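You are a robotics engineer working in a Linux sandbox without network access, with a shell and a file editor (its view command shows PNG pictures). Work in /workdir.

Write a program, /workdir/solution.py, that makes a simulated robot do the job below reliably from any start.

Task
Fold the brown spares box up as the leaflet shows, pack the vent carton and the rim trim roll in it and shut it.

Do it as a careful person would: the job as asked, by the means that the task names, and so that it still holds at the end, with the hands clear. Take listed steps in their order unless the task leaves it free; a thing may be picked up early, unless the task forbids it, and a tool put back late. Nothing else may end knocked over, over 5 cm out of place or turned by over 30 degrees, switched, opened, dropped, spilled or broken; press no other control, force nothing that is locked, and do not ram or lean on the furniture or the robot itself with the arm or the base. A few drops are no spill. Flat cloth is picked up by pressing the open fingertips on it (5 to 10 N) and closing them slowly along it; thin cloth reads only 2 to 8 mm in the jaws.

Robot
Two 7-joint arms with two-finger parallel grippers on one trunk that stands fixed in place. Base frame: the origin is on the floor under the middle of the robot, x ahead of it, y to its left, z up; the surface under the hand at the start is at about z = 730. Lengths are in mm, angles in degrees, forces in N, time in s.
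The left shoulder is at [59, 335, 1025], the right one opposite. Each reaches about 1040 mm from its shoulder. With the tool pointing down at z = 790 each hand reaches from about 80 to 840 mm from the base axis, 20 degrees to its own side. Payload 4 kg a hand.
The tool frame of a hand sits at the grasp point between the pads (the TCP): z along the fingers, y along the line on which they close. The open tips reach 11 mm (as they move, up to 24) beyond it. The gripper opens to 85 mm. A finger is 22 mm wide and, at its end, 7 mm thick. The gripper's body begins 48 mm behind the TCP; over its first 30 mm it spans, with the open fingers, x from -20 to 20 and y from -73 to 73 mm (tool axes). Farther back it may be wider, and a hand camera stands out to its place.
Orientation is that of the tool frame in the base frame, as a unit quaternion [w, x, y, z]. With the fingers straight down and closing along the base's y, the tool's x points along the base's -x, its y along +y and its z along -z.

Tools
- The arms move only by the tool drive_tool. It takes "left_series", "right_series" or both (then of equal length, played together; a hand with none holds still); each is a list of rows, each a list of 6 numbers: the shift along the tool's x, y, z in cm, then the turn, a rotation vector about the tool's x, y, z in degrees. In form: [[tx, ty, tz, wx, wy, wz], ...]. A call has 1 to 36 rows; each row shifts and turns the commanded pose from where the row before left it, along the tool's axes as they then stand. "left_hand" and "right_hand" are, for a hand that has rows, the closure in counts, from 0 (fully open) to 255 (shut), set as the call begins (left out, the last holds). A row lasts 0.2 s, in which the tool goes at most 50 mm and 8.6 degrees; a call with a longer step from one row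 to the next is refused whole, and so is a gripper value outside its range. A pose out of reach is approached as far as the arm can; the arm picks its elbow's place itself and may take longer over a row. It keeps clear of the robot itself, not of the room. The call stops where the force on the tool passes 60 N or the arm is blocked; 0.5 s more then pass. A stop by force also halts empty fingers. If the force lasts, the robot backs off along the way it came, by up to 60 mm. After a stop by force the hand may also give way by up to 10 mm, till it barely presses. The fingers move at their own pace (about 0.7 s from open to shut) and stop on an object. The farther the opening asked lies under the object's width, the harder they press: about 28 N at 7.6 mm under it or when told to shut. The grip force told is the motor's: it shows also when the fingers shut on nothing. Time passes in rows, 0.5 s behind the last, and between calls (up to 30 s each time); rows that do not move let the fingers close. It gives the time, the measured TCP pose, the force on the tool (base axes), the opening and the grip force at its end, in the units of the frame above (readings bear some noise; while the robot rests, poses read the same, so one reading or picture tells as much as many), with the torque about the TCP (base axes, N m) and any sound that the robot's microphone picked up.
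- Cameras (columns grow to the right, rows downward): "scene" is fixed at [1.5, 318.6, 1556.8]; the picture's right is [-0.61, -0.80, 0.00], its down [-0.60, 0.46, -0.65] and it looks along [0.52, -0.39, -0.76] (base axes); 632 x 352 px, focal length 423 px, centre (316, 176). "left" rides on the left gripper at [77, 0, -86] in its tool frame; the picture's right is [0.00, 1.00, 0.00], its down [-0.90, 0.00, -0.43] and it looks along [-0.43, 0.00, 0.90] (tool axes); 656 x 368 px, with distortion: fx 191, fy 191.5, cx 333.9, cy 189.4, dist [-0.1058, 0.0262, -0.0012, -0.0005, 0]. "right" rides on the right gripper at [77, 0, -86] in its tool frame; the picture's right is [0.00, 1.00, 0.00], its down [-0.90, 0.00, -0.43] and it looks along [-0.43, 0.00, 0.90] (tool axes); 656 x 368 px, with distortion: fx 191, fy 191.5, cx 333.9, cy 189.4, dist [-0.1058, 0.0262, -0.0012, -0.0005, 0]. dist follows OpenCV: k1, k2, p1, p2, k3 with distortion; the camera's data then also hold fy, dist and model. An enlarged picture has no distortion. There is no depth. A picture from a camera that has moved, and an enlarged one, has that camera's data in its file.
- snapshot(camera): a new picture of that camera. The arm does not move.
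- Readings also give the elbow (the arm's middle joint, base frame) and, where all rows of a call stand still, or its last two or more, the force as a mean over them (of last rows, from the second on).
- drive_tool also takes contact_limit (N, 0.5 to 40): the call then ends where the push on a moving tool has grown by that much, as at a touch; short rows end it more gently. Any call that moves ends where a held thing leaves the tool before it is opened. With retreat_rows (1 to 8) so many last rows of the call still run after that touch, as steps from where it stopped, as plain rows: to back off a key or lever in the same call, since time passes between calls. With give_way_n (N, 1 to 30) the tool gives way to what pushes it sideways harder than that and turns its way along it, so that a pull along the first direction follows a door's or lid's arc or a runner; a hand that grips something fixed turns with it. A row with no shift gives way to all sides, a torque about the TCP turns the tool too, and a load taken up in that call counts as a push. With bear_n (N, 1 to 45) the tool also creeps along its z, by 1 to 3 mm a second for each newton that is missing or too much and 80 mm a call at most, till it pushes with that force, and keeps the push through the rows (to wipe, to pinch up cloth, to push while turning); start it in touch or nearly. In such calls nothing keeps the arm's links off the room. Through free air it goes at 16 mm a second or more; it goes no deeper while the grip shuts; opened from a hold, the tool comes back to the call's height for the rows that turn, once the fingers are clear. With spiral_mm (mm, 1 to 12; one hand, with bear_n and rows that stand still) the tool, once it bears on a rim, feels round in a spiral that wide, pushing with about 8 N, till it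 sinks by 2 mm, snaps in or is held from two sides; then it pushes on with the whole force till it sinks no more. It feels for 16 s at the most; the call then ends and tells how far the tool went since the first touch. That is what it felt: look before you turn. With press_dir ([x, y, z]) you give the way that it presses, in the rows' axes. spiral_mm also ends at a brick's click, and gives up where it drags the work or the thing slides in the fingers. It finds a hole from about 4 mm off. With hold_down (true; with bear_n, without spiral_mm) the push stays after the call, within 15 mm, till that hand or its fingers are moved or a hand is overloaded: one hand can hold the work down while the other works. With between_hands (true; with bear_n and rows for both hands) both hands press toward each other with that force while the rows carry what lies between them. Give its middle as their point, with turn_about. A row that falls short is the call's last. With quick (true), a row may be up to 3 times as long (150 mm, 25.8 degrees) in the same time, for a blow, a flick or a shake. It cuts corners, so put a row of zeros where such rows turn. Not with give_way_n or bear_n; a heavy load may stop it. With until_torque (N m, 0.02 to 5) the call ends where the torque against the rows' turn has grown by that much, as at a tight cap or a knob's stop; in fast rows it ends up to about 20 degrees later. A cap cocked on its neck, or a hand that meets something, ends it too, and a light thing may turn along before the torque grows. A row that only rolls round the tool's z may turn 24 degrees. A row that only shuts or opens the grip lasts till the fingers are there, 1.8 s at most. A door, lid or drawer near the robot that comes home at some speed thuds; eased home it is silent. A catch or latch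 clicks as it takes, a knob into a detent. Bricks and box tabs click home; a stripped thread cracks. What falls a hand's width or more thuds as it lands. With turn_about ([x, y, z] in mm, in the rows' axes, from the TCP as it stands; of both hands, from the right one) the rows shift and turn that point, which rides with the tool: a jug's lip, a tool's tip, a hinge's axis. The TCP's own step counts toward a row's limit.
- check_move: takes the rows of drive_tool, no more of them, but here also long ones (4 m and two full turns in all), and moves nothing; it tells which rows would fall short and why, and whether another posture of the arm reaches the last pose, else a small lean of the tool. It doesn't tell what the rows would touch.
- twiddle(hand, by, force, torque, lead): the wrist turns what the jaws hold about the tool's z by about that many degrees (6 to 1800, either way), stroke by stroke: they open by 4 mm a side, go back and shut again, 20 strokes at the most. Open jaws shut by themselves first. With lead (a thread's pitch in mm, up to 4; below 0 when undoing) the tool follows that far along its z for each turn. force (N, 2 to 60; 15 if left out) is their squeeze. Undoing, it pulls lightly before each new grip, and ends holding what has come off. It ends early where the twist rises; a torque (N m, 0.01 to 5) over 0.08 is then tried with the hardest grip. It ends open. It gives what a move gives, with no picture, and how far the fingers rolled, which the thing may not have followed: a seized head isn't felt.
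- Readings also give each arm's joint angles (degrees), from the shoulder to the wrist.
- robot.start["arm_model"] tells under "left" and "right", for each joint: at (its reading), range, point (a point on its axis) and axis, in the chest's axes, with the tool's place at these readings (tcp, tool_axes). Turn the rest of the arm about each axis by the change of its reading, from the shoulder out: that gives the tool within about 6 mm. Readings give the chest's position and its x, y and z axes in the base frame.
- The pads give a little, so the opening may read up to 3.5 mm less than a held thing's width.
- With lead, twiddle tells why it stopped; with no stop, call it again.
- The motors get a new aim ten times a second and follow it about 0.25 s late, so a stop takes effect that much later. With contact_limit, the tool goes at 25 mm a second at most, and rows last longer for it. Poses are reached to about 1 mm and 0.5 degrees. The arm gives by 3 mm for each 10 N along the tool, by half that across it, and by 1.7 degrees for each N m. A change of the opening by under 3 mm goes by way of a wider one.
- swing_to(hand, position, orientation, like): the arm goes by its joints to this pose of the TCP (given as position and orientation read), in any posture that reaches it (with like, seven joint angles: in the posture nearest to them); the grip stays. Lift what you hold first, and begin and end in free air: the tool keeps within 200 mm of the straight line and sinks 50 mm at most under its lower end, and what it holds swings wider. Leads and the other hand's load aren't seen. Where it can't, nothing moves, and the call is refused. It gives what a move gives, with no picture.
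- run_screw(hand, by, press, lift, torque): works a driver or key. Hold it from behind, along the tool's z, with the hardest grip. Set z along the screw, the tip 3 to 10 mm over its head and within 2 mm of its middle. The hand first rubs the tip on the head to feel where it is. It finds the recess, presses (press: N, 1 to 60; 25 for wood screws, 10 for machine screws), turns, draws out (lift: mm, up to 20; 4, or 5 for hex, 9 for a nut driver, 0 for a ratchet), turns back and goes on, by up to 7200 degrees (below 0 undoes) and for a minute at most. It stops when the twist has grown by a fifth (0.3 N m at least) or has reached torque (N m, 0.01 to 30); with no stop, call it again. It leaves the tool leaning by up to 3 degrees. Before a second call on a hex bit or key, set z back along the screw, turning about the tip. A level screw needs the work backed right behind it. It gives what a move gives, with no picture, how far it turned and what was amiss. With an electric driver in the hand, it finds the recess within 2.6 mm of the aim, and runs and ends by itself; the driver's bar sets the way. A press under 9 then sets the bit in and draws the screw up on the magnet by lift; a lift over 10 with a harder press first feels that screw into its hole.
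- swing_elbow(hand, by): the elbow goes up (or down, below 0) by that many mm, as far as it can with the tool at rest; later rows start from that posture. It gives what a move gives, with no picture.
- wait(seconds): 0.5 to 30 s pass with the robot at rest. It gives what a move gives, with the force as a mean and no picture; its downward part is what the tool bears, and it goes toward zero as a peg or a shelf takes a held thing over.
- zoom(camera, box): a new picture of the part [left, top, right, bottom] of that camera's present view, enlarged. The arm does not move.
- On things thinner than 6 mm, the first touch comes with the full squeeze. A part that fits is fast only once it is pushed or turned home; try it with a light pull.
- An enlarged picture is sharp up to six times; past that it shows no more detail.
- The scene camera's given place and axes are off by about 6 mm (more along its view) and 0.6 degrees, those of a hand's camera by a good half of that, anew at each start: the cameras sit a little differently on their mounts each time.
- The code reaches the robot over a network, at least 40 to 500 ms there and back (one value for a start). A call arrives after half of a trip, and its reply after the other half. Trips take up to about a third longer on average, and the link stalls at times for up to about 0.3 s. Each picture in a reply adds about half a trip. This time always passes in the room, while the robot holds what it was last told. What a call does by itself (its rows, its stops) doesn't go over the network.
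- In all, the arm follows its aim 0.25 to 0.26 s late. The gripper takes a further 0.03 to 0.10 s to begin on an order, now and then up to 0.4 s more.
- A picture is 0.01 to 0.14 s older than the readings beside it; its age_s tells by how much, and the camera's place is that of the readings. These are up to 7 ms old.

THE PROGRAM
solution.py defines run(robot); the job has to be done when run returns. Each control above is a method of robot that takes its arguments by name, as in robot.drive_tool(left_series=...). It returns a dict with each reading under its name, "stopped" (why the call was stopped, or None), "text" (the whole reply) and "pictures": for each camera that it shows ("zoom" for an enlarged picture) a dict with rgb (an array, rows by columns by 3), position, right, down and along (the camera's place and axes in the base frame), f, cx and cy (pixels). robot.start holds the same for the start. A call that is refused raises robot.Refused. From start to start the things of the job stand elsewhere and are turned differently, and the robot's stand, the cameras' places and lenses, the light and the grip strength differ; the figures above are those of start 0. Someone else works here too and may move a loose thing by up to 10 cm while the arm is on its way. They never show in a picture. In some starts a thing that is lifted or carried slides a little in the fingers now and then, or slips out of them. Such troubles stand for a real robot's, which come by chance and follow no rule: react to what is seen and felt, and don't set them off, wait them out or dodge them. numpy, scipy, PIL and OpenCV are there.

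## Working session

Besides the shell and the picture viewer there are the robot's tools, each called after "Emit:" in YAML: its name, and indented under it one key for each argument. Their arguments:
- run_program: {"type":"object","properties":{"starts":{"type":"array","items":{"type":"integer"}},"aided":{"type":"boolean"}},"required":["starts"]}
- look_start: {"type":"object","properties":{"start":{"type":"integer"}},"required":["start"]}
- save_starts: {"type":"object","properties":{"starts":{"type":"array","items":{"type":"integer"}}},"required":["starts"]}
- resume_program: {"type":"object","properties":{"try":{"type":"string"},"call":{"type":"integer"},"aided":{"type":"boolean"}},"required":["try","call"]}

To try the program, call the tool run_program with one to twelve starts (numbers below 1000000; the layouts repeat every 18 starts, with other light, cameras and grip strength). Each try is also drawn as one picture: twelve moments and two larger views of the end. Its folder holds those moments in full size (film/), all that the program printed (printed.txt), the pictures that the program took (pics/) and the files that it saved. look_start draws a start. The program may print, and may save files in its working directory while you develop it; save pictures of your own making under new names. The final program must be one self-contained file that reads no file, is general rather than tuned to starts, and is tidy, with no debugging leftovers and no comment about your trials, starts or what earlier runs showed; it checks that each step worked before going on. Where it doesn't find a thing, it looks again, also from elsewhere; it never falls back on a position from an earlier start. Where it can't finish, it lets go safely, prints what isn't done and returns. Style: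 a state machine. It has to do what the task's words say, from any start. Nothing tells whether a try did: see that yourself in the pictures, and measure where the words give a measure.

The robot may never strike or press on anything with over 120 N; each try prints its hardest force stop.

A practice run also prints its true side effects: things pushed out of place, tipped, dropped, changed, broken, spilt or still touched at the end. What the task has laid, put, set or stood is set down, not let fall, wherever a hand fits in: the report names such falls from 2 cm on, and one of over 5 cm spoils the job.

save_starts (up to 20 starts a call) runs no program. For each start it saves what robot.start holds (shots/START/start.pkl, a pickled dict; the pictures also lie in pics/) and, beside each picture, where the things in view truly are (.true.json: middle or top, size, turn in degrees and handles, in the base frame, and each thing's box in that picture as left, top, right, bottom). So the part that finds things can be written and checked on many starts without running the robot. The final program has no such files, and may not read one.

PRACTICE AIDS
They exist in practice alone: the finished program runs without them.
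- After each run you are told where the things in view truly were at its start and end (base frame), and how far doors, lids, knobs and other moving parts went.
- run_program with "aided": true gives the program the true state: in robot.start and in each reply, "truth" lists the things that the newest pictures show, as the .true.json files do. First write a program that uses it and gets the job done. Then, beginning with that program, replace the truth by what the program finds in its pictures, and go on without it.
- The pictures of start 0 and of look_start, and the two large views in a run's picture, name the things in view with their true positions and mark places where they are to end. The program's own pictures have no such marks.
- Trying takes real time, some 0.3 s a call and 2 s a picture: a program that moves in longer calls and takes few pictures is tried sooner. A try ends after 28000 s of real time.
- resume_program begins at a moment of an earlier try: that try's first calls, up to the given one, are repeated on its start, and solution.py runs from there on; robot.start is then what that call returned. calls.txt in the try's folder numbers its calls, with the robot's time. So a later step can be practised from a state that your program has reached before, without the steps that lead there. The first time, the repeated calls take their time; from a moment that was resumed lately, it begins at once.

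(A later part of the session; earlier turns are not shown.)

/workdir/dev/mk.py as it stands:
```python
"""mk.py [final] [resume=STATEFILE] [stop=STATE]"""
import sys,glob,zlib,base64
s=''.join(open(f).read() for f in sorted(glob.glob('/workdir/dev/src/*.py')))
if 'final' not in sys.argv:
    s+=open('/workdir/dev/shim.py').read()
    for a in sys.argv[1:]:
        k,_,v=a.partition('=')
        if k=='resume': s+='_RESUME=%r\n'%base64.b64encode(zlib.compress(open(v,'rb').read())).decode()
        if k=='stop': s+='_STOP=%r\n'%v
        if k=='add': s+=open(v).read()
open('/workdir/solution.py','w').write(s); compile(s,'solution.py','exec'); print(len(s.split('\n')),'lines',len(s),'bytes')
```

```bash
cd /workdir; cat dev/src/f_job.py
```

```text
# ---------------------------------------------------------------------------------------------
# The job
# ---------------------------------------------------------------------------------------------

PAD = 11.0                  # half the width of a finger
PADS = 6.5                  # half the thickness of the two shut fingers at their tips

# The shapes that the front wall rests in: from flat to half rolled, and rolled right over.
HALF_ROLLED = {"front wall": 51.0, "wall top": 55.0, "inner wall": 27.0}
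ROLLED = {"front wall": 90.0, "wall top": 80.0, "inner wall": 100.0}
FRONT_SHAPES = [{name: share * angle for name, angle in HALF_ROLLED.items()}
                for share in np.arange(0, 1.45, 0.1)] + [ROLLED]


def lid_point(wall, lid, distance):
    """A point on the lid's outer face, so far from its hinge; both angles count from the table."""
    (c, s), (cl, sl) = cos_sin(wall), cos_sin(lid)
    return vec(0, BACK_HINGE - BACK_LENGTH * c - distance * cl - CARD / 2 * sl,
               CARD / 2 + BACK_LENGTH * s + distance * sl - CARD / 2 * cl)


def flap_point(gape, fold, distance):
    """A point on the flap's outer face, with the back wall upright and the lid so far from shut."""
    (c, s), (cf, sf) = cos_sin(gape), cos_sin(gape - fold)
    return vec(0, BACK_HINGE + LID_LENGTH * c + distance * cf - CARD / 2 * sf,
               CARD / 2 + BACK_LENGTH + LID_LENGTH * s + distance * sf + CARD / 2 * cf)


class Job(Bench):
    """The state machine. Each step is a state; 'arrange' and 'recover' lead back to the step at hand."""

    TRIES = 4               # for each step
    ARRANGEMENTS = 10       # in all

    def __init__(self, robot):
        super().__init__(robot)
        self.steps = {
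            "find the things": lambda: self.survey(self.setbacks["find the things"]),
            "feel the table": self.feel_table,
            "calibrate the cameras": self.calibrate,
            "fold the far side": partial(self.fold_side, "far"),
            "fold the near side": partial(self.fold_side, "near"),
            "fold the back ears": partial(self.fold_ears, "back"),
            "fold the front ears": partial(self.fold_ears, "front"),
            "roll the front wall": self.roll_front_wall,
            "lock the front wall": self.lock_front_wall,
            "fold the far wing": partial(self.fold_wing, "far"),
            "fold the near wing": partial(self.fold_wing, "near"),
            "fold the flap": self.fold_flap,
            "raise the back wall": self.raise_back_wall,
            "pack the vent carton": partial(self.pack, self.carton),
            "pack the rim trim roll": partial(self.pack, self.roll),
            "shut the lid": self.shut_lid}
        self.to_do = list(self.steps)
        self.setbacks = Counter()
        self.pinned = None

    def run(self):
        state = self.to_do[0]
        while state != "end":
            try:
                state = self.enter(state)
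            except Setback as setback:
                print(f"{state}: {setback}")
                state = self.after(state, setback)
        print("Not done: " + ", ".join(self.to_do) if self.to_do else "The box is packed and shut.")

    def enter(self, state):
        """Does the work of a state and names the next one."""
        if state in ("recover", "give up"):
            self.let_go()
            if state == "give up":
                return "end"
        elif state == "arrange":
            self.let_go()
            self.arrange(FOLDING_REACH if self.loose_items else SHUTTING_REACH)
        else:
            self.steps[state]()
            self.to_do.remove(state)
        return self.to_do[0] if self.to_do else "end"

    def after(self, state, setback):
        if state == "give up":
            return "end"
        misplaced = isinstance(setback, Misplaced)
        counter, limit = ("arrange", self.ARRANGEMENTS) if misplaced else (self.to_do[0], self.TRIES)
        self.setbacks[counter] += 1
        if self.setbacks[counter] >= limit:
            return "give up"
        return "arrange" if misplaced else "recover"

    # --- holding the box down

    def pin(self, end, x, y, force, against=(0, 0)):
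        """Presses the box on the table with one hand, braced against a push. Returns the other hand."""
        holder, worker = self.hand[end], self.hand[-end]
        spot = vec(x, y, CARD)
        self.rig.drive({holder: holder.path(spot + 70 * Z, stance=PINNING[end]),
                        worker: worker.path((20, y - end * 230, 210), stance=UPRIGHT)})
        holder.sink(spot + 9 * Z)
        holder.move(spot + 3 * Z, spot - holder.bend(vec(*against, force)), step=7)
        self.pinned = holder, holder.tip, worker.aimed_tip
        meant = self.rig.frame.world(spot)
        self.follow_box(self.views(worker))
        if np.linalg.norm(self.rig.frame.world(spot) - meant) > 8:
            raise Misplaced("the box has moved")
        if holder.force[2] < force / 2:
            raise Setback("the finger does not hold the box")
        self.pinned = holder, holder.tip, worker.aimed_tip
        return worker

    def follow_pin(self):
        """Shifts the box frame by as much as the pinning finger has been pushed along."""
        holder, tip, waiting = self.pinned
        shift = self.rig.frame.axes @ (holder.tip - tip)
        self.box.state["x"] += shift[0]
        self.box.state["y"] += shift[1]
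        self.rig.frame = self.box.frame

    def inspect(self, worker, shapes):
        worker.move(self.pinned[2])
        self.follow_box(self.views(worker), shapes)

    def unpin(self):
        holder = self.pinned[0]
        self.rig.drive({holder: holder.lift_off(90)}, step=20)

    # --- folding

    def set_against_edge(self, hand, edge, outward, push):
        """Puts the fingertips on the table and presses them against the edge of a flat panel."""
        hand.move(edge + 7 * outward + 70 * Z)
        hand.sink(edge + 7 * outward + 6 * Z)
        give = hand.compliance()
        down = give @ (4 * Z) + Z
        hand.move(edge + 7 * outward - down, edge - outward - down, edge - give @ (push * outward + 4 * Z), step=4)
        if hand.force @ outward < push / 2.5:
            raise Setback("the finger slid over the panel's edge")
        return give

    def fold_panel(self, hand, name, hinge, outward, length, angle, press, dwell):
        """Folds a short panel up and over to that angle, and holds it there while the crease sets."""
        def at(angle, radius, up=0.0):
            c, s = cos_sin(angle)
            return hinge + (radius * c + PAD) * outward + (radius * s + up) * Z

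        def load(angle, radial, across=3.0):
            c, s = cos_sin(angle)
            return give @ ((radial * c + across * s) * outward + (radial * s - across * c) * Z)

        def reached():
            x, z = (hand.tip - hinge) @ outward - PAD, hand.tip[2] - CARD / 2
            return np.degrees(np.arctan2(z, x))

        rest, radius = self.box.state[name], length - 7
        if rest < 15:
            # The flat panel is lifted by the friction on its edge; then the finger fits under it.
            give = self.set_against_edge(hand, at(0, length), outward, 17)
            hand.move(*(at(a, length, -0.5) - load(a, 16) for a in (10, 20, 30, 35)))
            hand.move(at(25, length + 12), at(0, length + 10, 1))
            self.follow_pin()
        else:
            start = at(rest, length) * (1, 1, 0) + 12 * outward + max(1.0, rest / 4) * Z
            hand.move(start * (1, 1, 0) + 70 * Z)
            hand.sink(start)
            give = hand.compliance()
        sweep = [(0, at(0, length, 1) - load(0, 4, 0)), (5, at(5, length, -2) - load(5, 7, 0))]
        sweep += [(a, at(a, length, -5) - load(a, 6)) for a in (15, 25, 35, 45)]
        sweep += [(a, at(a, radius) - load(a, 0, 4)) for a in range(60, min(angle, 135) + 1, 15)]
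        hand.move(*(point for a, point in sweep if a >= rest - 15), step=12)
        hand.move(at(angle, radius, 2) - give @ (press * Z + 2 * outward), step=5)
        for _ in range(3):
            if reached() > angle - 1.5:
                break
            hand.move(hand.aimed_tip + 1.2 * (at(angle, radius) - at(reached(), radius)), step=5)
        if dwell:
            self.rig.wait(dwell)
        hand.move(*(at(a, radius, 6) for a in np.arange(angle - 5, 89, -15)),
                  at(70, length + 5, 8), at(0, length - 10, 75))
        self.box.state[name] = 0.55 * angle
        self.loose_hinges.add(name)
        self.inspect(hand, angles_of(name, 0, 115, 5))
        return self.box.state[name]

    def fold_to(self, hand, name, hinge, outward, length, least, folds):
        """Folds the panel, harder each time, until it stays at the least angle."""
        if self.setbacks[self.to_do[0]]:
            self.inspect(hand, angles_of(name, 0, 115, 5))
        for fold in folds:
            if self.box.state[name] >= least or self.fold_panel(hand, name, hinge, outward, length, *fold) >= least:
                return self.unpin()
        raise Setback(f"the {name} does not stay up")

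    def fold_side(self, where):
        sign = SIDES[where]
        self.check_place()
        hand = self.pin(FRONT, -62 * sign, 20, 38, against=(-8 * sign, 0))
        self.fold_to(hand, f"{where} side", vec(sign * SIDE_HINGE, -15, 0), sign * X, SIDE_LENGTH, 77,
                     [(142, 10, 18), (148, 14, 20), (155, 16, 20)])

    def fold_ears(self, which):
        end = FRONT if which == "front" else REAR
        self.check_place()
        hand = self.pin(-end, 0, -42 * end, 28)
        for where, sign in SIDES.items():
            def at(angle, height=14.0):
                c, s = cos_sin(angle)
                off = CARD / 2 + max(PAD * abs(c) + PADS * abs(s), 7.5 * abs(c) + 12.7 * abs(s))
                return vec(sign * (SIDE_HINGE - 36 * s + off * c), end * (EAR_HINGE + 36 * c + off * s), height)

            name = f"{where} {which} ear"
            for _ in range(2):
                hand.move(at(-55, 90))
                hand.sink(at(-55), limit=8)
                hand.move(*(at(a) for a in (*range(-40, 156, 15), 170, 170)))
                hand.move(*(at(a) for a in range(155, 59, -15)), at(60, 90))
                self.box.state[name] = 88.0
                self.inspect(hand, angles_of(name, -30, 90, 15))
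                if self.box.state[name] > 50:
                    break
            else:
                raise Setback(f"the {name} does not stay in")
        self.unpin()

    def roll_front_wall(self):
        """Raises the front wall, rolls its inner wall over the ears and pinches the two together."""
        self.check_place()
        hand = self.pin(REAR, 0, -45, 30, against=(0, -3))
        if self.setbacks[self.to_do[0]]:
            self.inspect(hand, FRONT_SHAPES)
        if self.box.state["inner wall"] < 70:
            if self.box.state["front wall"] < 15:
                self.raise_front_wall(hand)
            self.flatten_wall_top(hand)
            self.pinch_front_wall(hand)
            self.inspect(hand, FRONT_SHAPES)
        if self.box.state["front wall"] < 80 or self.box.state["inner wall"] < 70:
            raise Setback("the front wall does not stay up")
        self.unpin()

    def raise_front_wall(self, hand):
        """Creases the flat wall's top, then swings the wall up and its inner wall over."""
        def at(angle, radius, up=0.0, hinge=FRONT_HINGE):
            c, s = cos_sin(angle)
            return vec(0, hinge + radius * c + PADS, radius * s + up)

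        def load(angle, radial, across=2.0):
            c, s = cos_sin(angle)
            return give @ vec(0, radial * c + across * s, radial * s - across * c)

        give = self.set_against_edge(hand, at(0, FRONT_LENGTH), Y, 14)
        hand.move(*(at(a, 47, -0.5, hinge=129) - load(a, 15) for a in range(10, 51, 10)))
        hand.move(at(35, 62, hinge=129), at(0, FRONT_LENGTH + 15, 1))
        self.follow_pin()
        hand.move(at(0, FRONT_LENGTH - 2, 1) - load(0, 3, 0), step=6)
        self.box.state.update(HALF_ROLLED)
        hand.move(*(at(a, FRONT_LENGTH - 3 - 0.17 * a, -min(a / 3, 5)) - load(a, max(7 - a / 10, 1), 1.5)
                    for a in np.arange(6, 91, 3.5)))
        hand.move(*(vec(0, 83.5 - 31 * c, 48 + 31 * s) for c, s in map(cos_sin, range(75, 14, -5))))

    def flatten_wall_top(self, hand):
        """Pushes the creased wall upright, rides over its top and presses that down on the ears."""
        hand.move(hand.aimed_tip * (1, 1, 0) + 115 * Z, (0, 165, 115), (0, 165, 25), step=25)
        hand.move(*(vec(0, FRONT_HINGE + PADS + 38 * c, 38 * s) for c, s in map(cos_sin, range(30, 91, 15))), step=5)
        for p in [(0,87,46),(0,82,50),(0,76,49),(0,70,46),(0,63,43),(0,62,37)]: hand.move(p, step=3)
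        hand.move((0,60,51), step=3)

    def pinch_front_wall(self, hand):
        """With one finger on the inner wall, opens the hand over the wall, goes down and shuts it."""
        hand.move((0, 68, 52), (0, 76, 52), (0, 76, 52), grip=45)
        hand.move((0, 67.5, 46), (0, 67.5, 8), step=4)
        for opening in (36, 28, 20, 14, 8, SHUT, SHUT):
            with suppress(Slipped):
                hand.move(*[(0, 84 - max(opening, 10) / 2, 6.5)] * 2, grip=opening)
        if 7 < hand.opening < 13:
            self.box.state.update(ROLLED, **{f"{where} side": 89.0 for where in SIDES})
            self.loose_hinges -= {f"{where} side" for where in SIDES}
        hand.move(*[(0, 78, 7)] * 3, grip=40)
        hand.move((0, 78, 100), step=15)

    def lock_front_wall(self):
        """Presses the wall's top until its tabs click into the floor."""
        self.check_place()
        hand = self.pin(REAR, 0, -45, 20)
        for x in (0, 50, -50):
            top = vec(x, 78.3, WALL_HEIGHT)
            hand.move(top + 30 * Z)
            hand.sink(top + 8 * Z)
            hand.move(top - hand.bend(25 * Z), step=3)
            self.rig.drive({hand: hand.lift_off(90)})
            if self.rig.sounds.count("click") >= 2:
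                break
        self.box.state.update({"front wall": 90.0, "wall top": 86.0, "inner wall": 94.0})
        self.unpin()

    def fold_wing(self, where):
        sign = SIDES[where]
        self.check_place()
        hand = self.pin(FRONT, -62 * sign, -205, 38, against=(-8 * sign, 0))
        self.fold_to(hand, f"{where} wing", vec(sign * WING_HINGE, -235, 0), sign * X, WING_LENGTH, 91,
                     [(168, 5, 3), (170, 5, 5), (174, 6, 10)])

    def fold_flap(self):
        """The flap is only creased: its spring against the front wall is what keeps the lid shut."""
        self.check_place()
        hand = self.pin(FRONT, 0, -160, 38, against=(0, 8))
        hand.move(hand.aimed_tip, stance=LENGTHWISE)
        self.fold_to(hand, "flap", vec(0, FLAP_HINGE, 0), -Y, FLAP_LENGTH, 40, [(98, 0, 0), (102, 0, 0)])

    def raise_back_wall(self):
        """Takes the lid by its flap and swings it up until the back wall has stood upright."""
        def pose(angle):
            stance = Stance(180, 0.4 * angle, 90)
            (c, s), (cl, sl) = cos_sin(angle), cos_sin(stance.lean)
            tip = lid_point(min(90, 0.9 * angle), angle, LID_LENGTH + 0.5)
            return hand.pose(tip + 14.5 * vec(0, sl, cl) + CARD / 2 * vec(0, s, c), stance)

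        self.check_place()
        hand = self.pin(FRONT, 0, -20, 25)
        hand.move((0, -290, 80), grip=50)
        hand.sink((0, -288, 14))
        hand.move(*[(0, -279, 16)] * 3, grip=SHUT)
        if not 1.5 < hand.opening < 8:
            raise Setback("the flap is not between the fingers")
        self.rig.drive({hand: [pose(angle) for angle in range(5, 101, 5)]})
        self.rig.wait(5)
        self.rig.drive({hand: [pose(angle) for angle in range(90, 49, -10)]})
        hand.grip(40)
        hand.move(hand.aimed_tip + 50 * vec(0, *cos_sin(70)))
        hand.move((20, -290, 240), stance=UPRIGHT)
        self.box.state["back wall"] = 42.0
        self.loose_hinges |= {"back wall", "lid"}
        self.follow_box(self.views(hand), angles_of("back wall", 0, 90, 3))
        self.unpin()
        if self.box.state["back wall"] < 25:
            raise Setback("the back wall does not stay up")

    # --- packing and shutting

    def pack(self, item):
        self.look_round()
        frame = self.box.frame
        spot = frame.world((-34 if item is self.carton else 46, -2, CARD))
        route, clearance = [spot], WALL_HEIGHT + 14
        if frame.local(item.frame.origin)[1] < BACK_HINGE:
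            route = [frame.world((152, y, 0)) for y in (-300, -60)] + route
            clearance = max(clearance, self.box.edges()[0][:, 2].max() - self.height - 92)
        self.pick_up(item, clearance)
        self.put_down(item, route, clearance, frame.yaw)
        self.loose_items.remove(item)

    def shut_lid(self):
        """With the box held by its front wall, brings the lid over, tucks its flap in and presses it home."""
        holder, hand = self.hand[FRONT], self.hand[REAR]
        self.look_round()
        if any(self.hand[end].strain(self.box.frame.world(tip), stance, self.box.frame).any()
               for end, tip, stance in SHUTTING_REACH):
            raise Misplaced("the box is out of reach")
        top = vec(-18, 74, 59)
        self.rig.drive({holder: holder.path(top + (0, 40, 110), top + 40 * Z, stance=ANCHORING),
                        hand: hand.path((10, -290, 240), stance=LENGTHWISE)})
        holder.sink(top + 8 * Z)
        holder.move(top + 3 * Z, top - holder.bend(30 * Z), step=7)
        hand.move((10, -290, 120))
        hand.move(*(lid_point(0.9 * a, a, 154.7) + (10, -PAD, -18) for a in range(45, 86, 10)),
                  *(lid_point(min(90, 0.9 * a), a, 135) + (10, -PAD, 0) for a in range(95, 136, 10)), step=15)
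        hand.move(*(lid_point(90, a, 135) + (10, -PAD, 0) for a in (145, 149)), stance=TUCKING, step=8)
        beyond = vec(18, PAD, 1)
        corner = flap_point(31, 50, 0)
        hand.move(corner + (18, -PAD, 2), corner + beyond + Z, flap_point(31, 50, 20) + beyond, step=10)
        give = hand.compliance()
        hand.move(*(flap_point(gape, fold, 22) + beyond - lag * Y - give @ vec(0, pull, 1.5)
                    for gape, fold, pull, lag in ((30, 60, 1.5, 6), (29, 75, 3.5, 6), (28, 88, 5, 6), (26, 98, 6, 6),
                                                  (22, 100, 6.5, 5), (17, 100, 6.5, 4), (13, 99, 6.5, 4),
                                                  (10, 97, 6.5, 3))), step=3)
        hand.move(hand.tip + (0, 4, 1), hand.tip + (0, 6, 45), step=8)
        holder.move(holder.tip + 4 * Z, holder.tip + (0, 60, 20), step=10)
        hand.move((0, 45, 95))
        hand.move((0, 45, 45), step=4)
        hand.move((0, 45, 120), step=10)
        self.rig.drive({holder: holder.path(holder.aimed_tip + (0, 40, 120)), hand: hand.path(HOME[REAR])})
        self.go_home()
        self.box.state.update({"back wall": 88.0, "lid": 92.0, "flap": 87.0})
        self.follow_box(self.views())


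def run(robot):
    Job(robot).run()
```

```bash
cd /workdir; ls start0/pics dev runs | head -120; cat dev/lg.sh; cat dev/ed.py; cat dev/mont.py
```

```text
dev:
col.py
ed.py
err.py
exp1.py
fitc.py
geo.py
kin.py
lg.sh
lib0.py
lib1.py
lib2.py
m1.py
mk.py
mont.py
o12.png
o6.png
o9.png
ops.py
shim.py
src
t1.py
t2.py
t3.py
t4.py
t5.py
t6.py
t7.py
t8.py
t9.py
top.py
top12.npy
top6.npy
top9.npy
vlib.py
x1.py
x2.py

runs:
002_start0
003_start0
004_start0
005_start0
006_start0
007_start0
008_start0
009_start0
010_start0
011_start0
012_start4
013_start4
014_start4
015_start4
016_start4
017_start4
018_start4
019_start4
020_start4
021_start4
022_start4
023_start4
024_start4
025_start4
026_start4
027_start4
028_start4
029_start4
030_start4
031_start12
031_start6
031_start9
032_start4
033_start4
034_start0
035_start0
036_start0
037_start0
038_start0
039_start0

start0/pics:
000_left.json
000_left.png
000_right.json
000_right.png
000_scene.json
000_scene.png
#!/bin/bash
# lg.sh RUN [from-pattern] [lines]
d=$(ls -d /workdir/runs/$1* | tail -1)
awk -v p="${2:-.}" '$0~p{f=1} f' $d/log.txt | grep -v -e ITEM -e go_home -e 'let_go' | sed -E 's/ +/ /g; s/\[ /[/g; s/ \]/]/g; s/ t=([0-9]+)\/[0-9]+/ t\1/; s/ w0\.[0-9]//g' | sed -E "${STRIP:-s/ (NS|FS|NFE|FFE|NBE|FBE|fs|ns|ffe|fbe|nfe|nbe)=-?[0-9]+\??//g}" | cut -c1-${W:-190} | head -${3:-80}
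def sub(f,old,new,count=1):
    p='/workdir/dev/src/'+f if '/' not in f else f; s=open(p).read()
    assert s.count(old)==count,(f,s.count(old),old[:60]); open(p,'w').write(s.replace(old,new))
def between(f,a,b,new):
    p='/workdir/dev/src/'+f if '/' not in f else f; s=open(p).read(); i=s.index(a); j=s.index(b,i); open(p,'w').write(s[:i]+new+s[j:])
import sys,glob
from PIL import Image, ImageDraw
def mont(fs,out,cols=3,w=632):
    ims=[Image.open(f).convert('RGB') for f in fs]
    h=max(int(im.height*w/im.width) for im in ims)
    rows=(len(ims)+cols-1)//cols
    W=Image.new('RGB',(cols*w,rows*h))
    for i,(im,f) in enumerate(zip(ims,fs)):
        im=im.resize((w,int(im.height*w/im.width)),Image.LANCZOS)
        ImageDraw.Draw(im).text((3,3),f.split('/')[-1],fill=(255,0,0))
        W.paste(im,((i%cols)*w,(i//cols)*h))
    W.save(out)
if __name__=='__main__':
    out=sys.argv[1];cols=int(sys.argv[2]);w=int(sys.argv[3])
    mont(sys.argv[4:],out,cols,w)
```

View /workdir/start0/pics/000_scene.png

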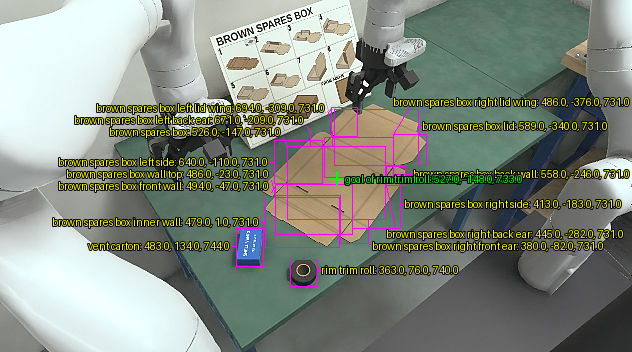

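```bash
cd /workdir; python3 dev/mk.py; nproc; free -g
```

```text
1505 lines 75047 bytes
2
               total        used        free      shared  buff/cache   available
Mem:               3           0           3           0           0           3
Swap:              0           0           0
```

Emit:
run_program:
  starts: [0,4]
  aided: true

```text
start 0: the program ran to its end; ended at 528 s after 306 calls; force stops 0; side effects: none; picture: runs/040_start0/film.png
truly, at the start (base frame, mm): brown spares box middle [526.0, -147.0, 731.0], turned -162.0 degrees; vent carton middle [483.0, 134.0, 744.0], turned -38.0 degrees; brown spares box inside top [527.0, -148.0, 733.0], turned -162.0 degrees; rim trim roll middle [363.0, 76.0, 740.0], turned 39.0 degrees; brown spares box back wall middle [558.0, -246.0, 731.0], turned to -0.0 degrees (shut 90.0, open 0.0); brown spares box right back ear middle [445.0, -282.0, 731.0], turned to 0.0 degrees (shut 90.0, open 0.0); brown spares box right side middle [413.0, -183.0, 731.0], turned to 0.0 degrees (shut 90.0, open 0.0); brown spares box lid middle [589.0, -340.0, 731.0], turned to 0.0 degrees (shut 90.0, open 0.0); brown spares box right lid wing middle [486.0, -376.0, 731.0], turned to 0.0 degrees (shut 90.0, open 0.0); brown spares box front wall middle [494.0, -47.0, 731.0], turned to -0.0 degrees (shut 90.0, open 0.0); brown spares box left back ear middle [671.0, -209.0, 731.0], turned to 0.0 degrees (shut 90.0, open 0.0); brown spares box left side middle [640.0, -110.0, 731.0], turned to 0.0 degrees (shut 90.0, open 0.0); brown spares box right front ear middle [380.0, -82.0, 731.0], turned to -0.0 degrees (shut 90.0, open 0.0); brown spares box wall top middle [486.0, -23.0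, 731.0], turned to -0.0 degrees (shut 90.0, open 0.0); brown spares box left lid wing middle [694.0, -309.0, 731.0], turned to 0.0 degrees (shut 90.0, open 0.0); brown spares box inner wall middle [479.0, 1.0, 731.0], turned to 0.0 degrees (shut 90.0, open 0.0)
truly, at the end (base frame, mm): brown spares box middle [468.0, -159.0, 731.0], turned -179.0 degrees; vent carton middle [483.0, 134.0, 744.0], turned -38.0 degrees; brown spares box inside top [468.0, -161.0, 733.0], turned -179.0 degrees; rim trim roll middle [363.0, 76.0, 740.0], turned 39.0 degrees; brown spares box right back ear middle [397.0, -239.0, 756.0], turned to 88.4 degrees (shut 90.0, open 0.0); brown spares box left back ear middle [543.0, -237.0, 756.0], turned to 86.4 degrees (shut 90.0, open 0.0); brown spares box back wall middle [470.0, -263.0, 732.0], turned to 0.2 degrees (shut 90.0, open 0.0); brown spares box inner wall middle [466.0, -51.0, 774.0], turned to 6.3 degrees (shut 90.0, open 0.0); brown spares box wall top middle [466.0, -38.0, 753.0], turned to 92.8 degrees (shut 90.0, open 0.0); brown spares box right side middle [370.0, -161.0, 754.0], turned to 85.2 degrees (shut 90.0, open 0.0); brown spares box left side middle [567.0, -157.0, 754.0], turned to 85.1 degrees (shut 90.0, open 0.0); brown spares box lid middle [472.0, -362.0, 732.0], turned to -0.3 degrees (shut 90.0, open 0.0); brown spares box front wall middle [466.0, -57.0, 741.0], turned to 24.0 degrees (shut 90.0, open 0.0); brown spares box left front ear middle [537.0, -83.0, 756.0], turned to 97.0 degrees (shut 90.0, open 0.0); brown spares box right front ear middle [397.0, -85.0, 756.0], turned to 97.0 degrees (shut 90.0, open 0.0); brown spares box right lid wing middle [363.0, -367.0, 732.0], turned to 0.1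 degrees (shut 90.0, open 0.0)
truly, parts that move: brown spares box back wall turns from 90 (shut) to 0 (open) degrees: -0 at the start, -0 to 0.4 on the way, 0.2 at the end; brown spares box right back ear turns from 90 (shut) to 0 (open) degrees: 0 at the start, -27.9 to 167.3 on the way, 88.4 at the end; brown spares box right side turns from 90 (shut) to 0 (open) degrees: 0 at the start, 0 to 146.3 on the way, 85.2 at the end; brown spares box lid turns from 90 (shut) to 0 (open) degrees: 0 at the start, -0.5 to 0 on the way, -0.3 at the end; brown spares box right lid wing turns from 90 (shut) to 0 (open) degrees: 0 at the start, 0 to 0.2 on the way, 0.1 at the end; brown spares box front wall turns from 90 (shut) to 0 (open) degrees: -0 at the start, -0.1 to 109.1 on the way, 24 at the end; brown spares box left back ear turns from 90 (shut) to 0 (open) degrees: 0 at the start, -27.9 to 166.5 on the way, 86.4 at the end; brown spares box left side turns from 90 (shut) to 0 (open) degrees: 0 at the start, 0 to 146.3 on the way, 85.1 at the end
fold the far side: the things are not where the work needs them
arrange: a finger is not on the box
roll the front wall: stopped in row 3 (left hand): the held thing left the tool; the commanded pose is now the measured one
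roll the front wall: stopped in row 3 (left hand): the held thing left the tool; the commanded pose is now the measured one
roll the front wall: stopped in row 2 (left hand): the held thing left the tool; the commanded pose is now the measured one
roll the front wall: the front wall does not stay up
Not done: roll the front wall, lock the front wall, fold the far wing, fold the near wing, fold the flap, raise the back wall, pack the vent carton, pack the rim trim roll, shut the lid

start 4: the program ran to its end; ended at 478 s after 252 calls; force stops 0; side effects: spares box is still touched; spares box roll is still touched; spares box inner is still touched; picture: runs/040_start4/film.png
truly, at the start (base frame, mm): brown spares box middle [466.0, -7.0, 731.0], turned 174.0 degrees; vent carton middle [385.0, 251.0, 744.0], turned 99.0 degrees; brown spares box inside top [466.0, -9.0, 733.0], turned 174.0 degrees; rim trim roll middle [594.0, 234.0, 740.0], turned 11.0 degrees; brown spares box inner wall middle [482.0, 147.0, 731.0], turned to 0.0 degrees (shut 90.0, open 0.0); brown spares box back wall middle [456.0, -111.0, 731.0], turned to -0.0 degrees (shut 90.0, open 0.0); brown spares box wall top middle [479.0, 122.0, 731.0], turned to -0.0 degrees (shut 90.0, open 0.0); brown spares box front wall middle [477.0, 96.0, 731.0], turned to -0.0 degrees (shut 90.0, open 0.0); brown spares box lid middle [446.0, -210.0, 731.0], turned to 0.0 degrees (shut 90.0, open 0.0); brown spares box right back ear middle [337.0, -98.0, 731.0], turned to 0.0 degrees (shut 90.0, open 0.0); brown spares box left front ear middle [595.0, 87.0, 731.0], turned to -0.0 degrees (shut 90.0, open 0.0); brown spares box left back ear middle [574.0, -123.0,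 731.0], turned to 0.0 degrees (shut 90.0, open 0.0); brown spares box right side middle [348.0, 5.0, 731.0], turned to 0.0 degrees (shut 90.0, open 0.0); brown spares box right lid wing middle [337.0, -201.0, 731.0], turned to 0.0 degrees (shut 90.0, open 0.0); brown spares box left side middle [585.0, -19.0, 731.0], turned to 0.0 degrees (shut 90.0, open 0.0); brown spares box left lid wing middle [554.0, -224.0, 731.0], turned to 0.0 degrees (shut 90.0, open 0.0)
truly, at the end (base frame, mm): brown spares box middle [461.0, -10.0, 731.0], turned 178.0 degrees; vent carton middle [385.0, 251.0, 744.0], turned 99.0 degrees; brown spares box inside top [461.0, -12.0, 733.0], turned 178.0 degrees; rim trim roll middle [594.0, 234.0, 740.0], turned 11.0 degrees; brown spares box inner wall middle [464.0, 63.0, 776.0], turned to 20.2 degrees (shut 90.0, open 0.0); brown spares box wall top middle [465.0, 88.0, 773.0], turned to 91.5 degrees (shut 90.0, open 0.0); brown spares box front wall middle [465.0, 82.0, 752.0], turned to 63.4 degrees (shut 90.0, open 0.0); brown spares box back wall middle [457.0, -114.0, 731.0], turned to 0.0 degrees (shut 90.0, open 0.0); brown spares box right back ear middle [387.0, -86.0, 754.0], turned to 89.9 degrees (shut 90.0, open 0.0); brown spares box left back ear middle [529.0, -92.0, 754.0], turned to 86.2 degrees (shut 90.0, open 0.0); brown spares box left front ear middle [532.0, 65.0, 754.0], turned to 90.5 degrees (shut 90.0, open 0.0); brown spares box right front ear middle [396.0, 68.0, 754.0], turned to 95.6 degrees (shut 90.0, open 0.0); brown spares box right side middle [365.0, -7.0, 754.0], turned to 89.5 degrees (shut 90.0, open 0.0); brown spares box left side middle [558.0, -14.0, 754.0], turned to 90.0 degrees (shut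 90.0, open 0.0); brown spares box lid middle [454.0, -213.0, 731.0], turned to -0.0 degrees (shut 90.0, open 0.0); brown spares box right lid wing middle [345.0, -212.0, 732.0], turned to 0.1 degrees (shut 90.0, open 0.0)
truly, parts that move: brown spares box inner wall turns from 90 (shut) to 0 (open) degrees: 0 at the start, 0 to 48.8 on the way, 20.2 at the end; brown spares box back wall turns from 90 (shut) to 0 (open) degrees: -0 at the start, -0 to 0.3 on the way, 0 at the end; brown spares box wall top turns from 90 (shut) to 0 (open) degrees: -0 at the start, -0 to 124.3 on the way, 91.5 at the end; brown spares box front wall turns from 90 (shut) to 0 (open) degrees: -0 at the start, -0.1 to 114.4 on the way, 63.4 at the end; brown spares box lid turns from 90 (shut) to 0 (open) degrees: 0 at the start, -0.3 to 0 on the way, -0 at the end; brown spares box right back ear turns from 90 (shut) to 0 (open) degrees: 0 at the start, -27.4 to 167.6 on the way, 89.9 at the end; brown spares box left front ear turns from 90 (shut) to 0 (open) degrees: -0 at the start, -29 to 166.5 on the way, 90.5 at the end; brown spares box left back ear turns from 90 (shut) to 0 (open) degrees: 0 at the start, -29 to 167.6 on the way, 86.2 at the end
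fold the far side: the things are not where the work needs them
roll the front wall: the front wall does not stay up
roll the front wall: stopped in row 4 (left hand): the held thing left the tool; the commanded pose is now the measured one
recover: stopped in row 4 (left hand): the held thing left the tool; the commanded pose is now the measured one
roll the front wall: stopped in row 3 (left hand): the held thing left the tool; the commanded pose is now the measured one
give up: stopped in row 4 (left hand): the held thing left the tool; the commanded pose is now the measured one
Not done: roll the front wall, lock the front wall, fold the far wing, fold the near wing, fold the flap, raise the back wall, pack the vent carton, pack the rim trim roll, shut the lid
```

```bash
cd /workdir; sed -i 's#runs/$1\* | tail -1#runs/$1* | tail -1#' dev/lg.sh; dev/lg.sh 040_start0 '== .*roll the front' 90
```

```text
== [167] t293 roll the front wall | box [467.0, -160.0, 731.0] -179.0 0 | est (467.6,-160.4,729.7) 1.5
 [172] t296 LOOK q=0.95 est (467.0,-160.6,729.7) 1.5 | box [467.0, -160.0, 731.0] -179.0 0 
 [173] t299 pin r [0.8 -46.2 76.3] e[0.8 -1.2 3.3] F[-0.7 -0.1 -0.3] l [21. 184.6 210.1] e[1. -0.4 0.1] F[0.4 0.5 0.]
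 [174] t302 pin r [1. -44.1 12.4] e[1. 0.9 0.4] F[-1.4 1.1 -0.9]
 [175] t304 pin r [0.7 -44.5 3.6] e[5.3 -0.2 14.1] F[-1.5 -5.4 32.2]
 [176] t304 LOOK q=0.95 est (467.4,-160.5,729.7) 1.5 | box [467.0, -160.0, 731.0] -179.0 0 
 [177] t306 set_against_edge l [3.4 189.9 71.3] e[3.4 -0.1 1.3] F[-0.3 0.5 0.8]
 [178] t309 set_against_edge l [0.6 190.7 6.3] e[0.6 0.7 0.3] F[1.3 0.2 -0.4]
 [179] t312 set_against_edge l [0.6 182.2 0.3] e[1.8 9.6 0.4] F[0.4 12.2 4.1]
 [180] t313 raise_front_wall l [0.7 167.9 33.5] e[2.9 9.4 2.2] F[0.1 12.4 5.9] WT=24 IW=23
 [181] t314 raise_front_wall l [1.4 195.8 3.1] e[1.4 -2.2 2.1] F[0. 0.9 1.] WT=6 IW=6
 [182] t316 raise_front_wall l [-0.4 188.3 1.9] e[-0.3 9.7 0.4] F[-0.5 13.1 3.1] WT=6 IW=6
 [183] t322 raise_front_wall l [0.9 88.4 72.8] e[1.2 1.2 1.6] F[0.5 1.4 2.4] FW=57 WT=50 IW=23
 [184] t325 raise_front_wall l [0.6 52.6 60.1] e[0.6 -1. 4.1] F[-2.5 -0.1 4.9] FW=83 WT=61 IW=22
 [185] t328 flatten_wall_top l [-0.2 166.6 27.6] e[-0.2 1.6 2.6] F[-0.2 -0.1 -0.5] FW=42 WT=28 IW=9
 [186] t332 flatten_wall_top l [0.5 93.3 38.5] e[0.5 5.1 0.5] F[-1.5 8.1 1.4] FW=92 WT=28 IW=10
 [187] t333 flatten_wall_top l [1.4 89.3 46.4] e[1.4 2.3 0.4] F[0.5 3.1 -0.5] FW=92 WT=28 IW=10
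 [188] t334 flatten_wall_top l [0.9 83.5 51.5] e[0.9 1.5 1.5] F[0.5 2.8 0.5] FW=92 WT=35 IW=10
 [189] t336 flatten_wall_top l [1. 80.3 50.6] e[1. 4.3 1.6] F[-0.8 8.4 3.1] FW=95 WT=39 IW=10
 [190] t337 flatten_wall_top l [1. 73.4 49.3] e[1. 3.4 3.3] F[-2. 7.5 4.] FW=102 WT=39 IW=10
 [191] t338 flatten_wall_top l [1.1 70. 47.4] e[1.1 7. 4.4] F[-2.6 13.1 7.1] FW=105 WT=45 IW=10
 [192] t339 flatten_wall_top l [0.9 66.9 46.4] e[0.9 4.9 9.4] F[-4.5 11.4 15.] FW=109 WT=47 IW=10
 [193] t341 flatten_wall_top l [0.7 60.7 52.1] e[0.7 0.7 1.1] F[0.9 2.6 1.9] FW=108 WT=38 IW=10
 [194] t342 pinch_front_wall l [1.1 76.7 52.6] e[1.1 0.7 0.6] F[-0.4 1.2 2.8] w45.8 FW=106 WT=39 IW=11
 [195] t346 pinch_front_wall l [1. 64.9 13.3] e[1. -2.6 5.3] F[-1.5 -1.3 6.4] w53.4 FW=97 WT=56 IW=18
 [196] t347 pinch_front_wall l [0.7 64.9 13.5] e[0.7 -1.1 7.] F[-0.3 -0.2 8.8] w50.4 FW=96 WT=57 IW=20
 [197] t348 pinch_front_wall l [1. 67.3 13.7] e[1. -2.7 7.2] F[0.7 -0.5 9.5] w48.3 FW=92 WT=60 IW=21
 [198] t349 pinch_front_wall l [1.3 69.2 13.9] e[1.3 -4.8 7.4] F[-0.1 -3.2 9.3] w46.9 FW=88 WT=64 IW=21
 [199] t350 pinch_front_wall l [1.2 72.3 13.5] e[1.2 -4.7 7.] F[1.1 -4.4 9.6] w46.7 FW=84 WT=68 IW=21
 [200] t351 pinch_front_wall l [1.2 72.5 13.5] e[1.2 -6.5 7.] F[-0.7 -3.1 8.4] w46.7 FW=84 WT=68 IW=21
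 [201] t357 pinch_front_wall l [1.3 73.6 13.5] e[1.3 -5.4 7.] F[-0.9 -2.6 9.1] w46.7 FW=83 WT=69 IW=21
 [202] t358 pinch_front_wall l [1.3 73.7 13.4] e[1.3 -5.3 6.9] F[-0.7 -2.5 9.2] w46.7 FW=83 WT=69 IW=21
 [203] t359 pinch_front_wall l [1.3 73.8 13.4] e[1.3 -4.2 6.4] F[-1.4 -2.7 8.9] w46.7 FW=83 WT=69 IW=21
 TEXT stopped in row 3 (left hand): the held thing left the tool; the commanded pose is now the measured one
 [204] t360 pinch_front_wall l [2.6 76.3 28.2] e[0. 0. 0.] F[0.7 -0.7 4.6] w46.6 FW=87 WT=64 IW=16
!! SETBACK [204] t360 Slipped stopped in row 3 (left hand): the held thing left the tool; the commanded pose is now the measured one
== [204] t360 recover | FW=87 WT=64 IW=16 box [467.0, -160.0, 731.0] -179.0 0 | est (467.5,-160.4,729.7) 1.5 fw=51 wt=55 iw=27
== [206] t367 roll the front wall | FW=61 WT=39 IW=10 box [468.0, -159.0, 731.0] -179.0 0 | est (467.5,-160.4,729.7) 1.5 fw=51 wt=55 iw=27
 [211] t371 LOOK q=0.70 est (466.9,-160.1,729.7) 1.5 fw=51 wt=55 iw=27 | box [468.0, -159.0, 731.0] -179.0 0 
 [212] t374 pin r [0.4 -45.1 73.6] e[0.4 -0.1 0.6] F[0.3 0.4 -0.3] l [19.8 185.6 208.6] e[-0.2 0.6 -1.4] F[0.6 -0.3 0.2] FW=61 WT=39 IW=10
 [213] t378 pin r [-0.1 -43.9 11.6] e[-0.1 1.1 -0.4] F[0.3 0.1 -0.4] FW=61 WT=39 IW=10
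 [214] t379 pin r [0.3 -44. 3.5] e[4.9 0.5 14.2] F[-1.6 -4.9 31.4] FW=61 WT=39 IW=10
 [215] t379 LOOK q=0.74 est (466.8,-166.6,729.7) 1.7 fw=51 wt=55 iw=27 | box [468.0, -159.0, 731.0] -179.0 0 
 [216] t381 inspect l [20.1 192.3 208.9] e[-0.5 0.9 -1.1] F[0.5 0.3 -0.1] FW=61 WT=39 IW=10
 [217] t381 LOOK q=0.95 est (467.3,-160.4,729.7) 1.6 fw=59 wt=57 iw=29 | box [468.0, -159.0, 731.0] -179.0 0 FW=61 WT=39 IW=10
 [218] t385 flatten_wall_top l [-0.6 163.9 24.8] e[-0.6 -1.1 -0.2] F[0.4 -0.1 0.4] FW=61 WT=39 IW=10
 [219] t389 flatten_wall_top l [1. 92. 38.3] e[1. 3.8 0.3] F[-1.6 8.1 2.7] FW=95 WT=38 IW=10
 [220] t390 flatten_wall_top l [1.1 87.6 45.6] e[1.1 0.6 -0.4] F[0.8 3.3 0.6] FW=94 WT=38 IW=10
 [221] t392 flatten_wall_top l [0.7 83.1 49.6] e[0.7 1.1 -0.4] F[1.5 4.3 1.2] FW=94 WT=40 IW=10
 [222] t393 flatten_wall_top l [0.7 80.4 49.3] e[0.7 4.4 0.3] F[-1.3 6.7 3.4] FW=96 WT=44 IW=10
 [223] t394 flatten_wall_top l [1.2 74.5 47.8] e[1.2 4.5 1.8] F[-1.9 8. 6.6] FW=102 WT=47 IW=10
 [224] t395 flatten_wall_top l [1.5 68.9 47.3] e[1.5 5.9 4.3] F[-1.2 11.6 10.9] FW=106 WT=59 IW=10
 [225] t397 flatten_wall_top l [1.5 65.9 46.] e[1.5 3.9 9.] F[-2.8 10.2 15.3] FW=109 WT=61 IW=9
 [226] t398 flatten_wall_top l [0.9 60.5 50.7] e[0.9 0.5 -0.3] F[1. 1.7 1.9] FW=108 WT=48 IW=8
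 [227] t400 pinch_front_wall l [-0.1 75.9 52.2] e[-0.1 -0.1 0.2] F[-1.2 0. 3.6] w45.6 FW=106 WT=48 IW=10
 [228] t403 pinch_front_wall l [0.7 65.3 11.1] e[0.7 -2.2 3.1] F[-0.3 -1.2 5.2] w50.3 FW=96 WT=120 IW=16
 [229] t404 pinch_front_wall l [0.7 67.3 8.8] e[0.7 1.3 2.3] F[-2.3 4. 7.3] w44.0 FW=89 WT=131 IW=16
 [230] t405 pinch_front_wall l [0.6 67.8 8.9] e[0.6 -2.2 2.4] F[-0.4 -0.7 4.4] w43.3 FW=88 WT=133 IW=14
 [231] t406 pinch_front_wall l [0.5 68.3 9.2] e[0.5 -5.7 2.7] F[1. -4.8 4.9] w43.3 FW=88 WT=135 IW=14
 [232] t407 pinch_front_wall l [0.6 71.4 9.1] e[0.6 -5.6 2.6] F[-2. -6. 5.3] w43.3 FW=84 WT=138 IW=13
 [233] t408 pinch_front_wall l [0.7 73.4 9.5] e[0.7 -5.6 3.] F[-0.5 -4.3 4.1] w43.1 FW=82 WT=141 IW=13
 [234] t414 pinch_front_wall l [0.7 73.9 9.4] e[0.7 -5.1 2.9] F[-1.8 -4.2 5.6] w43.1 FW=81 WT=141 IW=13
 [235] t415 pinch_front_wall l [0.7 73.9 9.2] e[0.7 -5.1 2.7] F[-1.7 -4.3 4.7] w43.1 FW=81 WT=141 IW=13
 [236] t416 pinch_front_wall l [1.3 77.6 8.8] e[1.3 -0.4 1.8] F[-0.5 0.1 3.7] w44.4 FW=76 WT=142 IW=14
 TEXT stopped in row 3 (left hand): the held thing left the tool; the commanded pose is now the measured one
 [237] t418 pinch_front_wall l [0.8 77.6 20.4] e[0. 0. 0.] F[-0.3 -0.5 3.3] w40.8 FW=75 WT=129 IW=14
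!! SETBACK [237] t418 Slipped stopped in row 3 (left hand): the held thing left the tool; the commanded pose is now the measured one
== [237] t418 recover | FW=75 WT=129 IW=14 box [468.0, -158.0, 731.0] -179.0 0 | est (467.3,-160.4,729.7) 1.6 fw=59 wt=57 iw=29
== [239] t424 roll the front wall | FW=62 WT=84 IW=10 box [468.0, -158.0, 731.0] -179.0 0 | est (467.3,-160.4,729.7) 1.6 fw=59 wt=57 iw=29
 [244] t428 LOOK q=0.90 est (467.3,-159.0,729.7) 1.7 fw=59 wt=57 iw=29 | box [468.0, -158.0, 731.0] -179.0 0 
 [245] t430 pin r [-1.9 -46.1 73.9] e[-1.9 -1.1 0.9] F[-0.3 -0.2 0.9] l [20.2 184.7 209.4] e[0.2 -0.3 -0.6] F[-0.3 0. 0.2] FW=62 WT=84 IW=10
 [246] t433 pin r [1.2 -44.2 12.] e[1.2 0.8 0.] F[-0.4 -0.1 0.5] FW=62 WT=84 IW=10
 [247] t435 pin r [1. -44.2 3.4] e[5.6 0.4 14.4] F[0.7 -3. 33.4] FW=62 WT=84 IW=10
 [248] t435 LOOK q=0.96 est (467.7,-158.9,729.7) 1.7 fw=59 wt=57 iw=29 | box [468.0, -158.0, 731.0] -179.0 0 
 [249] t436 inspect l [20. 184.5 210.2] e[0.2 -0.4 0.2] F[0.7 0.7 -0.3] FW=62 WT=84 IW=10
 [250] t436 LOOK q=0.96 est (467.7,-158.9,729.7) 1.7 fw=59 wt=60 iw=29 | box [468.0, -158.0, 731.0] -179.0 0 FW=62 WT=84 IW=10
 [251] t439 flatten_wall_top l [-0.4 163.3 25.7] e[-0.4 -1.7 0.7] F[-0.1 0.5 -0.1] FW=62 WT=84 IW=10
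 [252] t443 flatten_wall_top l [-0.3 92.4 36.5] e[-0.3 4.2 -1.5] F[-0.5 7. 0.9] FW=95 WT=66 IW=8
 [253] t444 flatten_wall_top l [-0.4 87.5 44.8] e[-0.4 0.5 -1.2] F[-1. 1.2 -0.3] FW=93 WT=67 IW=7
 [254] t446 flatten_wall_top l [1.5 81.5 49.5] e[1.5 -0.5 -0.5] F[0.8 1.9 3.2] FW=92 WT=68 IW=7
 [255] t447 flatten_wall_top l [1.2 78.6 49.6] e[1.2 2.6 0.6] F[-0.1 6.2 4.5] FW=93 WT=68 IW=7
 [256] t448 flatten_wall_top l [1.1 77. 49.1] e[1.1 7. 3.1] F[-1.5 12.9 9.4] FW=94 WT=70 IW=4
 [257] t449 flatten_wall_top l [3.3 69. 50.6] e[3.3 6. 7.6] F[-1.4 12.7 16.4] FW=94 WT=71 IW=3
 [258] t451 flatten_wall_top l [3.3 68.7 50.3] e[3.3 6.7 13.3] F[-2.6 15.7 25.2] FW=94 WT=72 IW=3
 [259] t452 flatten_wall_top l [1.5 60.6 52.4] e[1.5 0.6 1.4] F[1.5 2.7 4.2] FW=93 WT=71 IW=6
 [260] t454 pinch_front_wall l [0.9 75.7 51.6] e[0.9 -0.3 -0.4] F[-0.8 0.3 2.2] w45.0 FW=88 WT=76 IW=8
 [261] t457 pinch_front_wall l [1.2 67.5 9.7] e[1.2 0. 1.7] F[1.2 0.9 4.9] w51.7 FW=87 WT=89 IW=12
 [262] t458 pinch_front_wall l [0.9 67.3 8.4] e[0.9 1.3 1.9] F[1.2 0.8 3.2] w51.8 FW=87 WT=89 IW=12
 [263] t459 pinch_front_wall l [1.1 69.1 8.4] e[1.1 -0.9 1.9] F[2.3 -0.5 5.2] w51.8 FW=85 WT=91 IW=12
 [264] t461 pinch_front_wall l [0.9 74.2 9.9] e[0.9 0.2 3.4] F[0.6 0.9 4.7] w46.4 FW=82 WT=94 IW=12
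```

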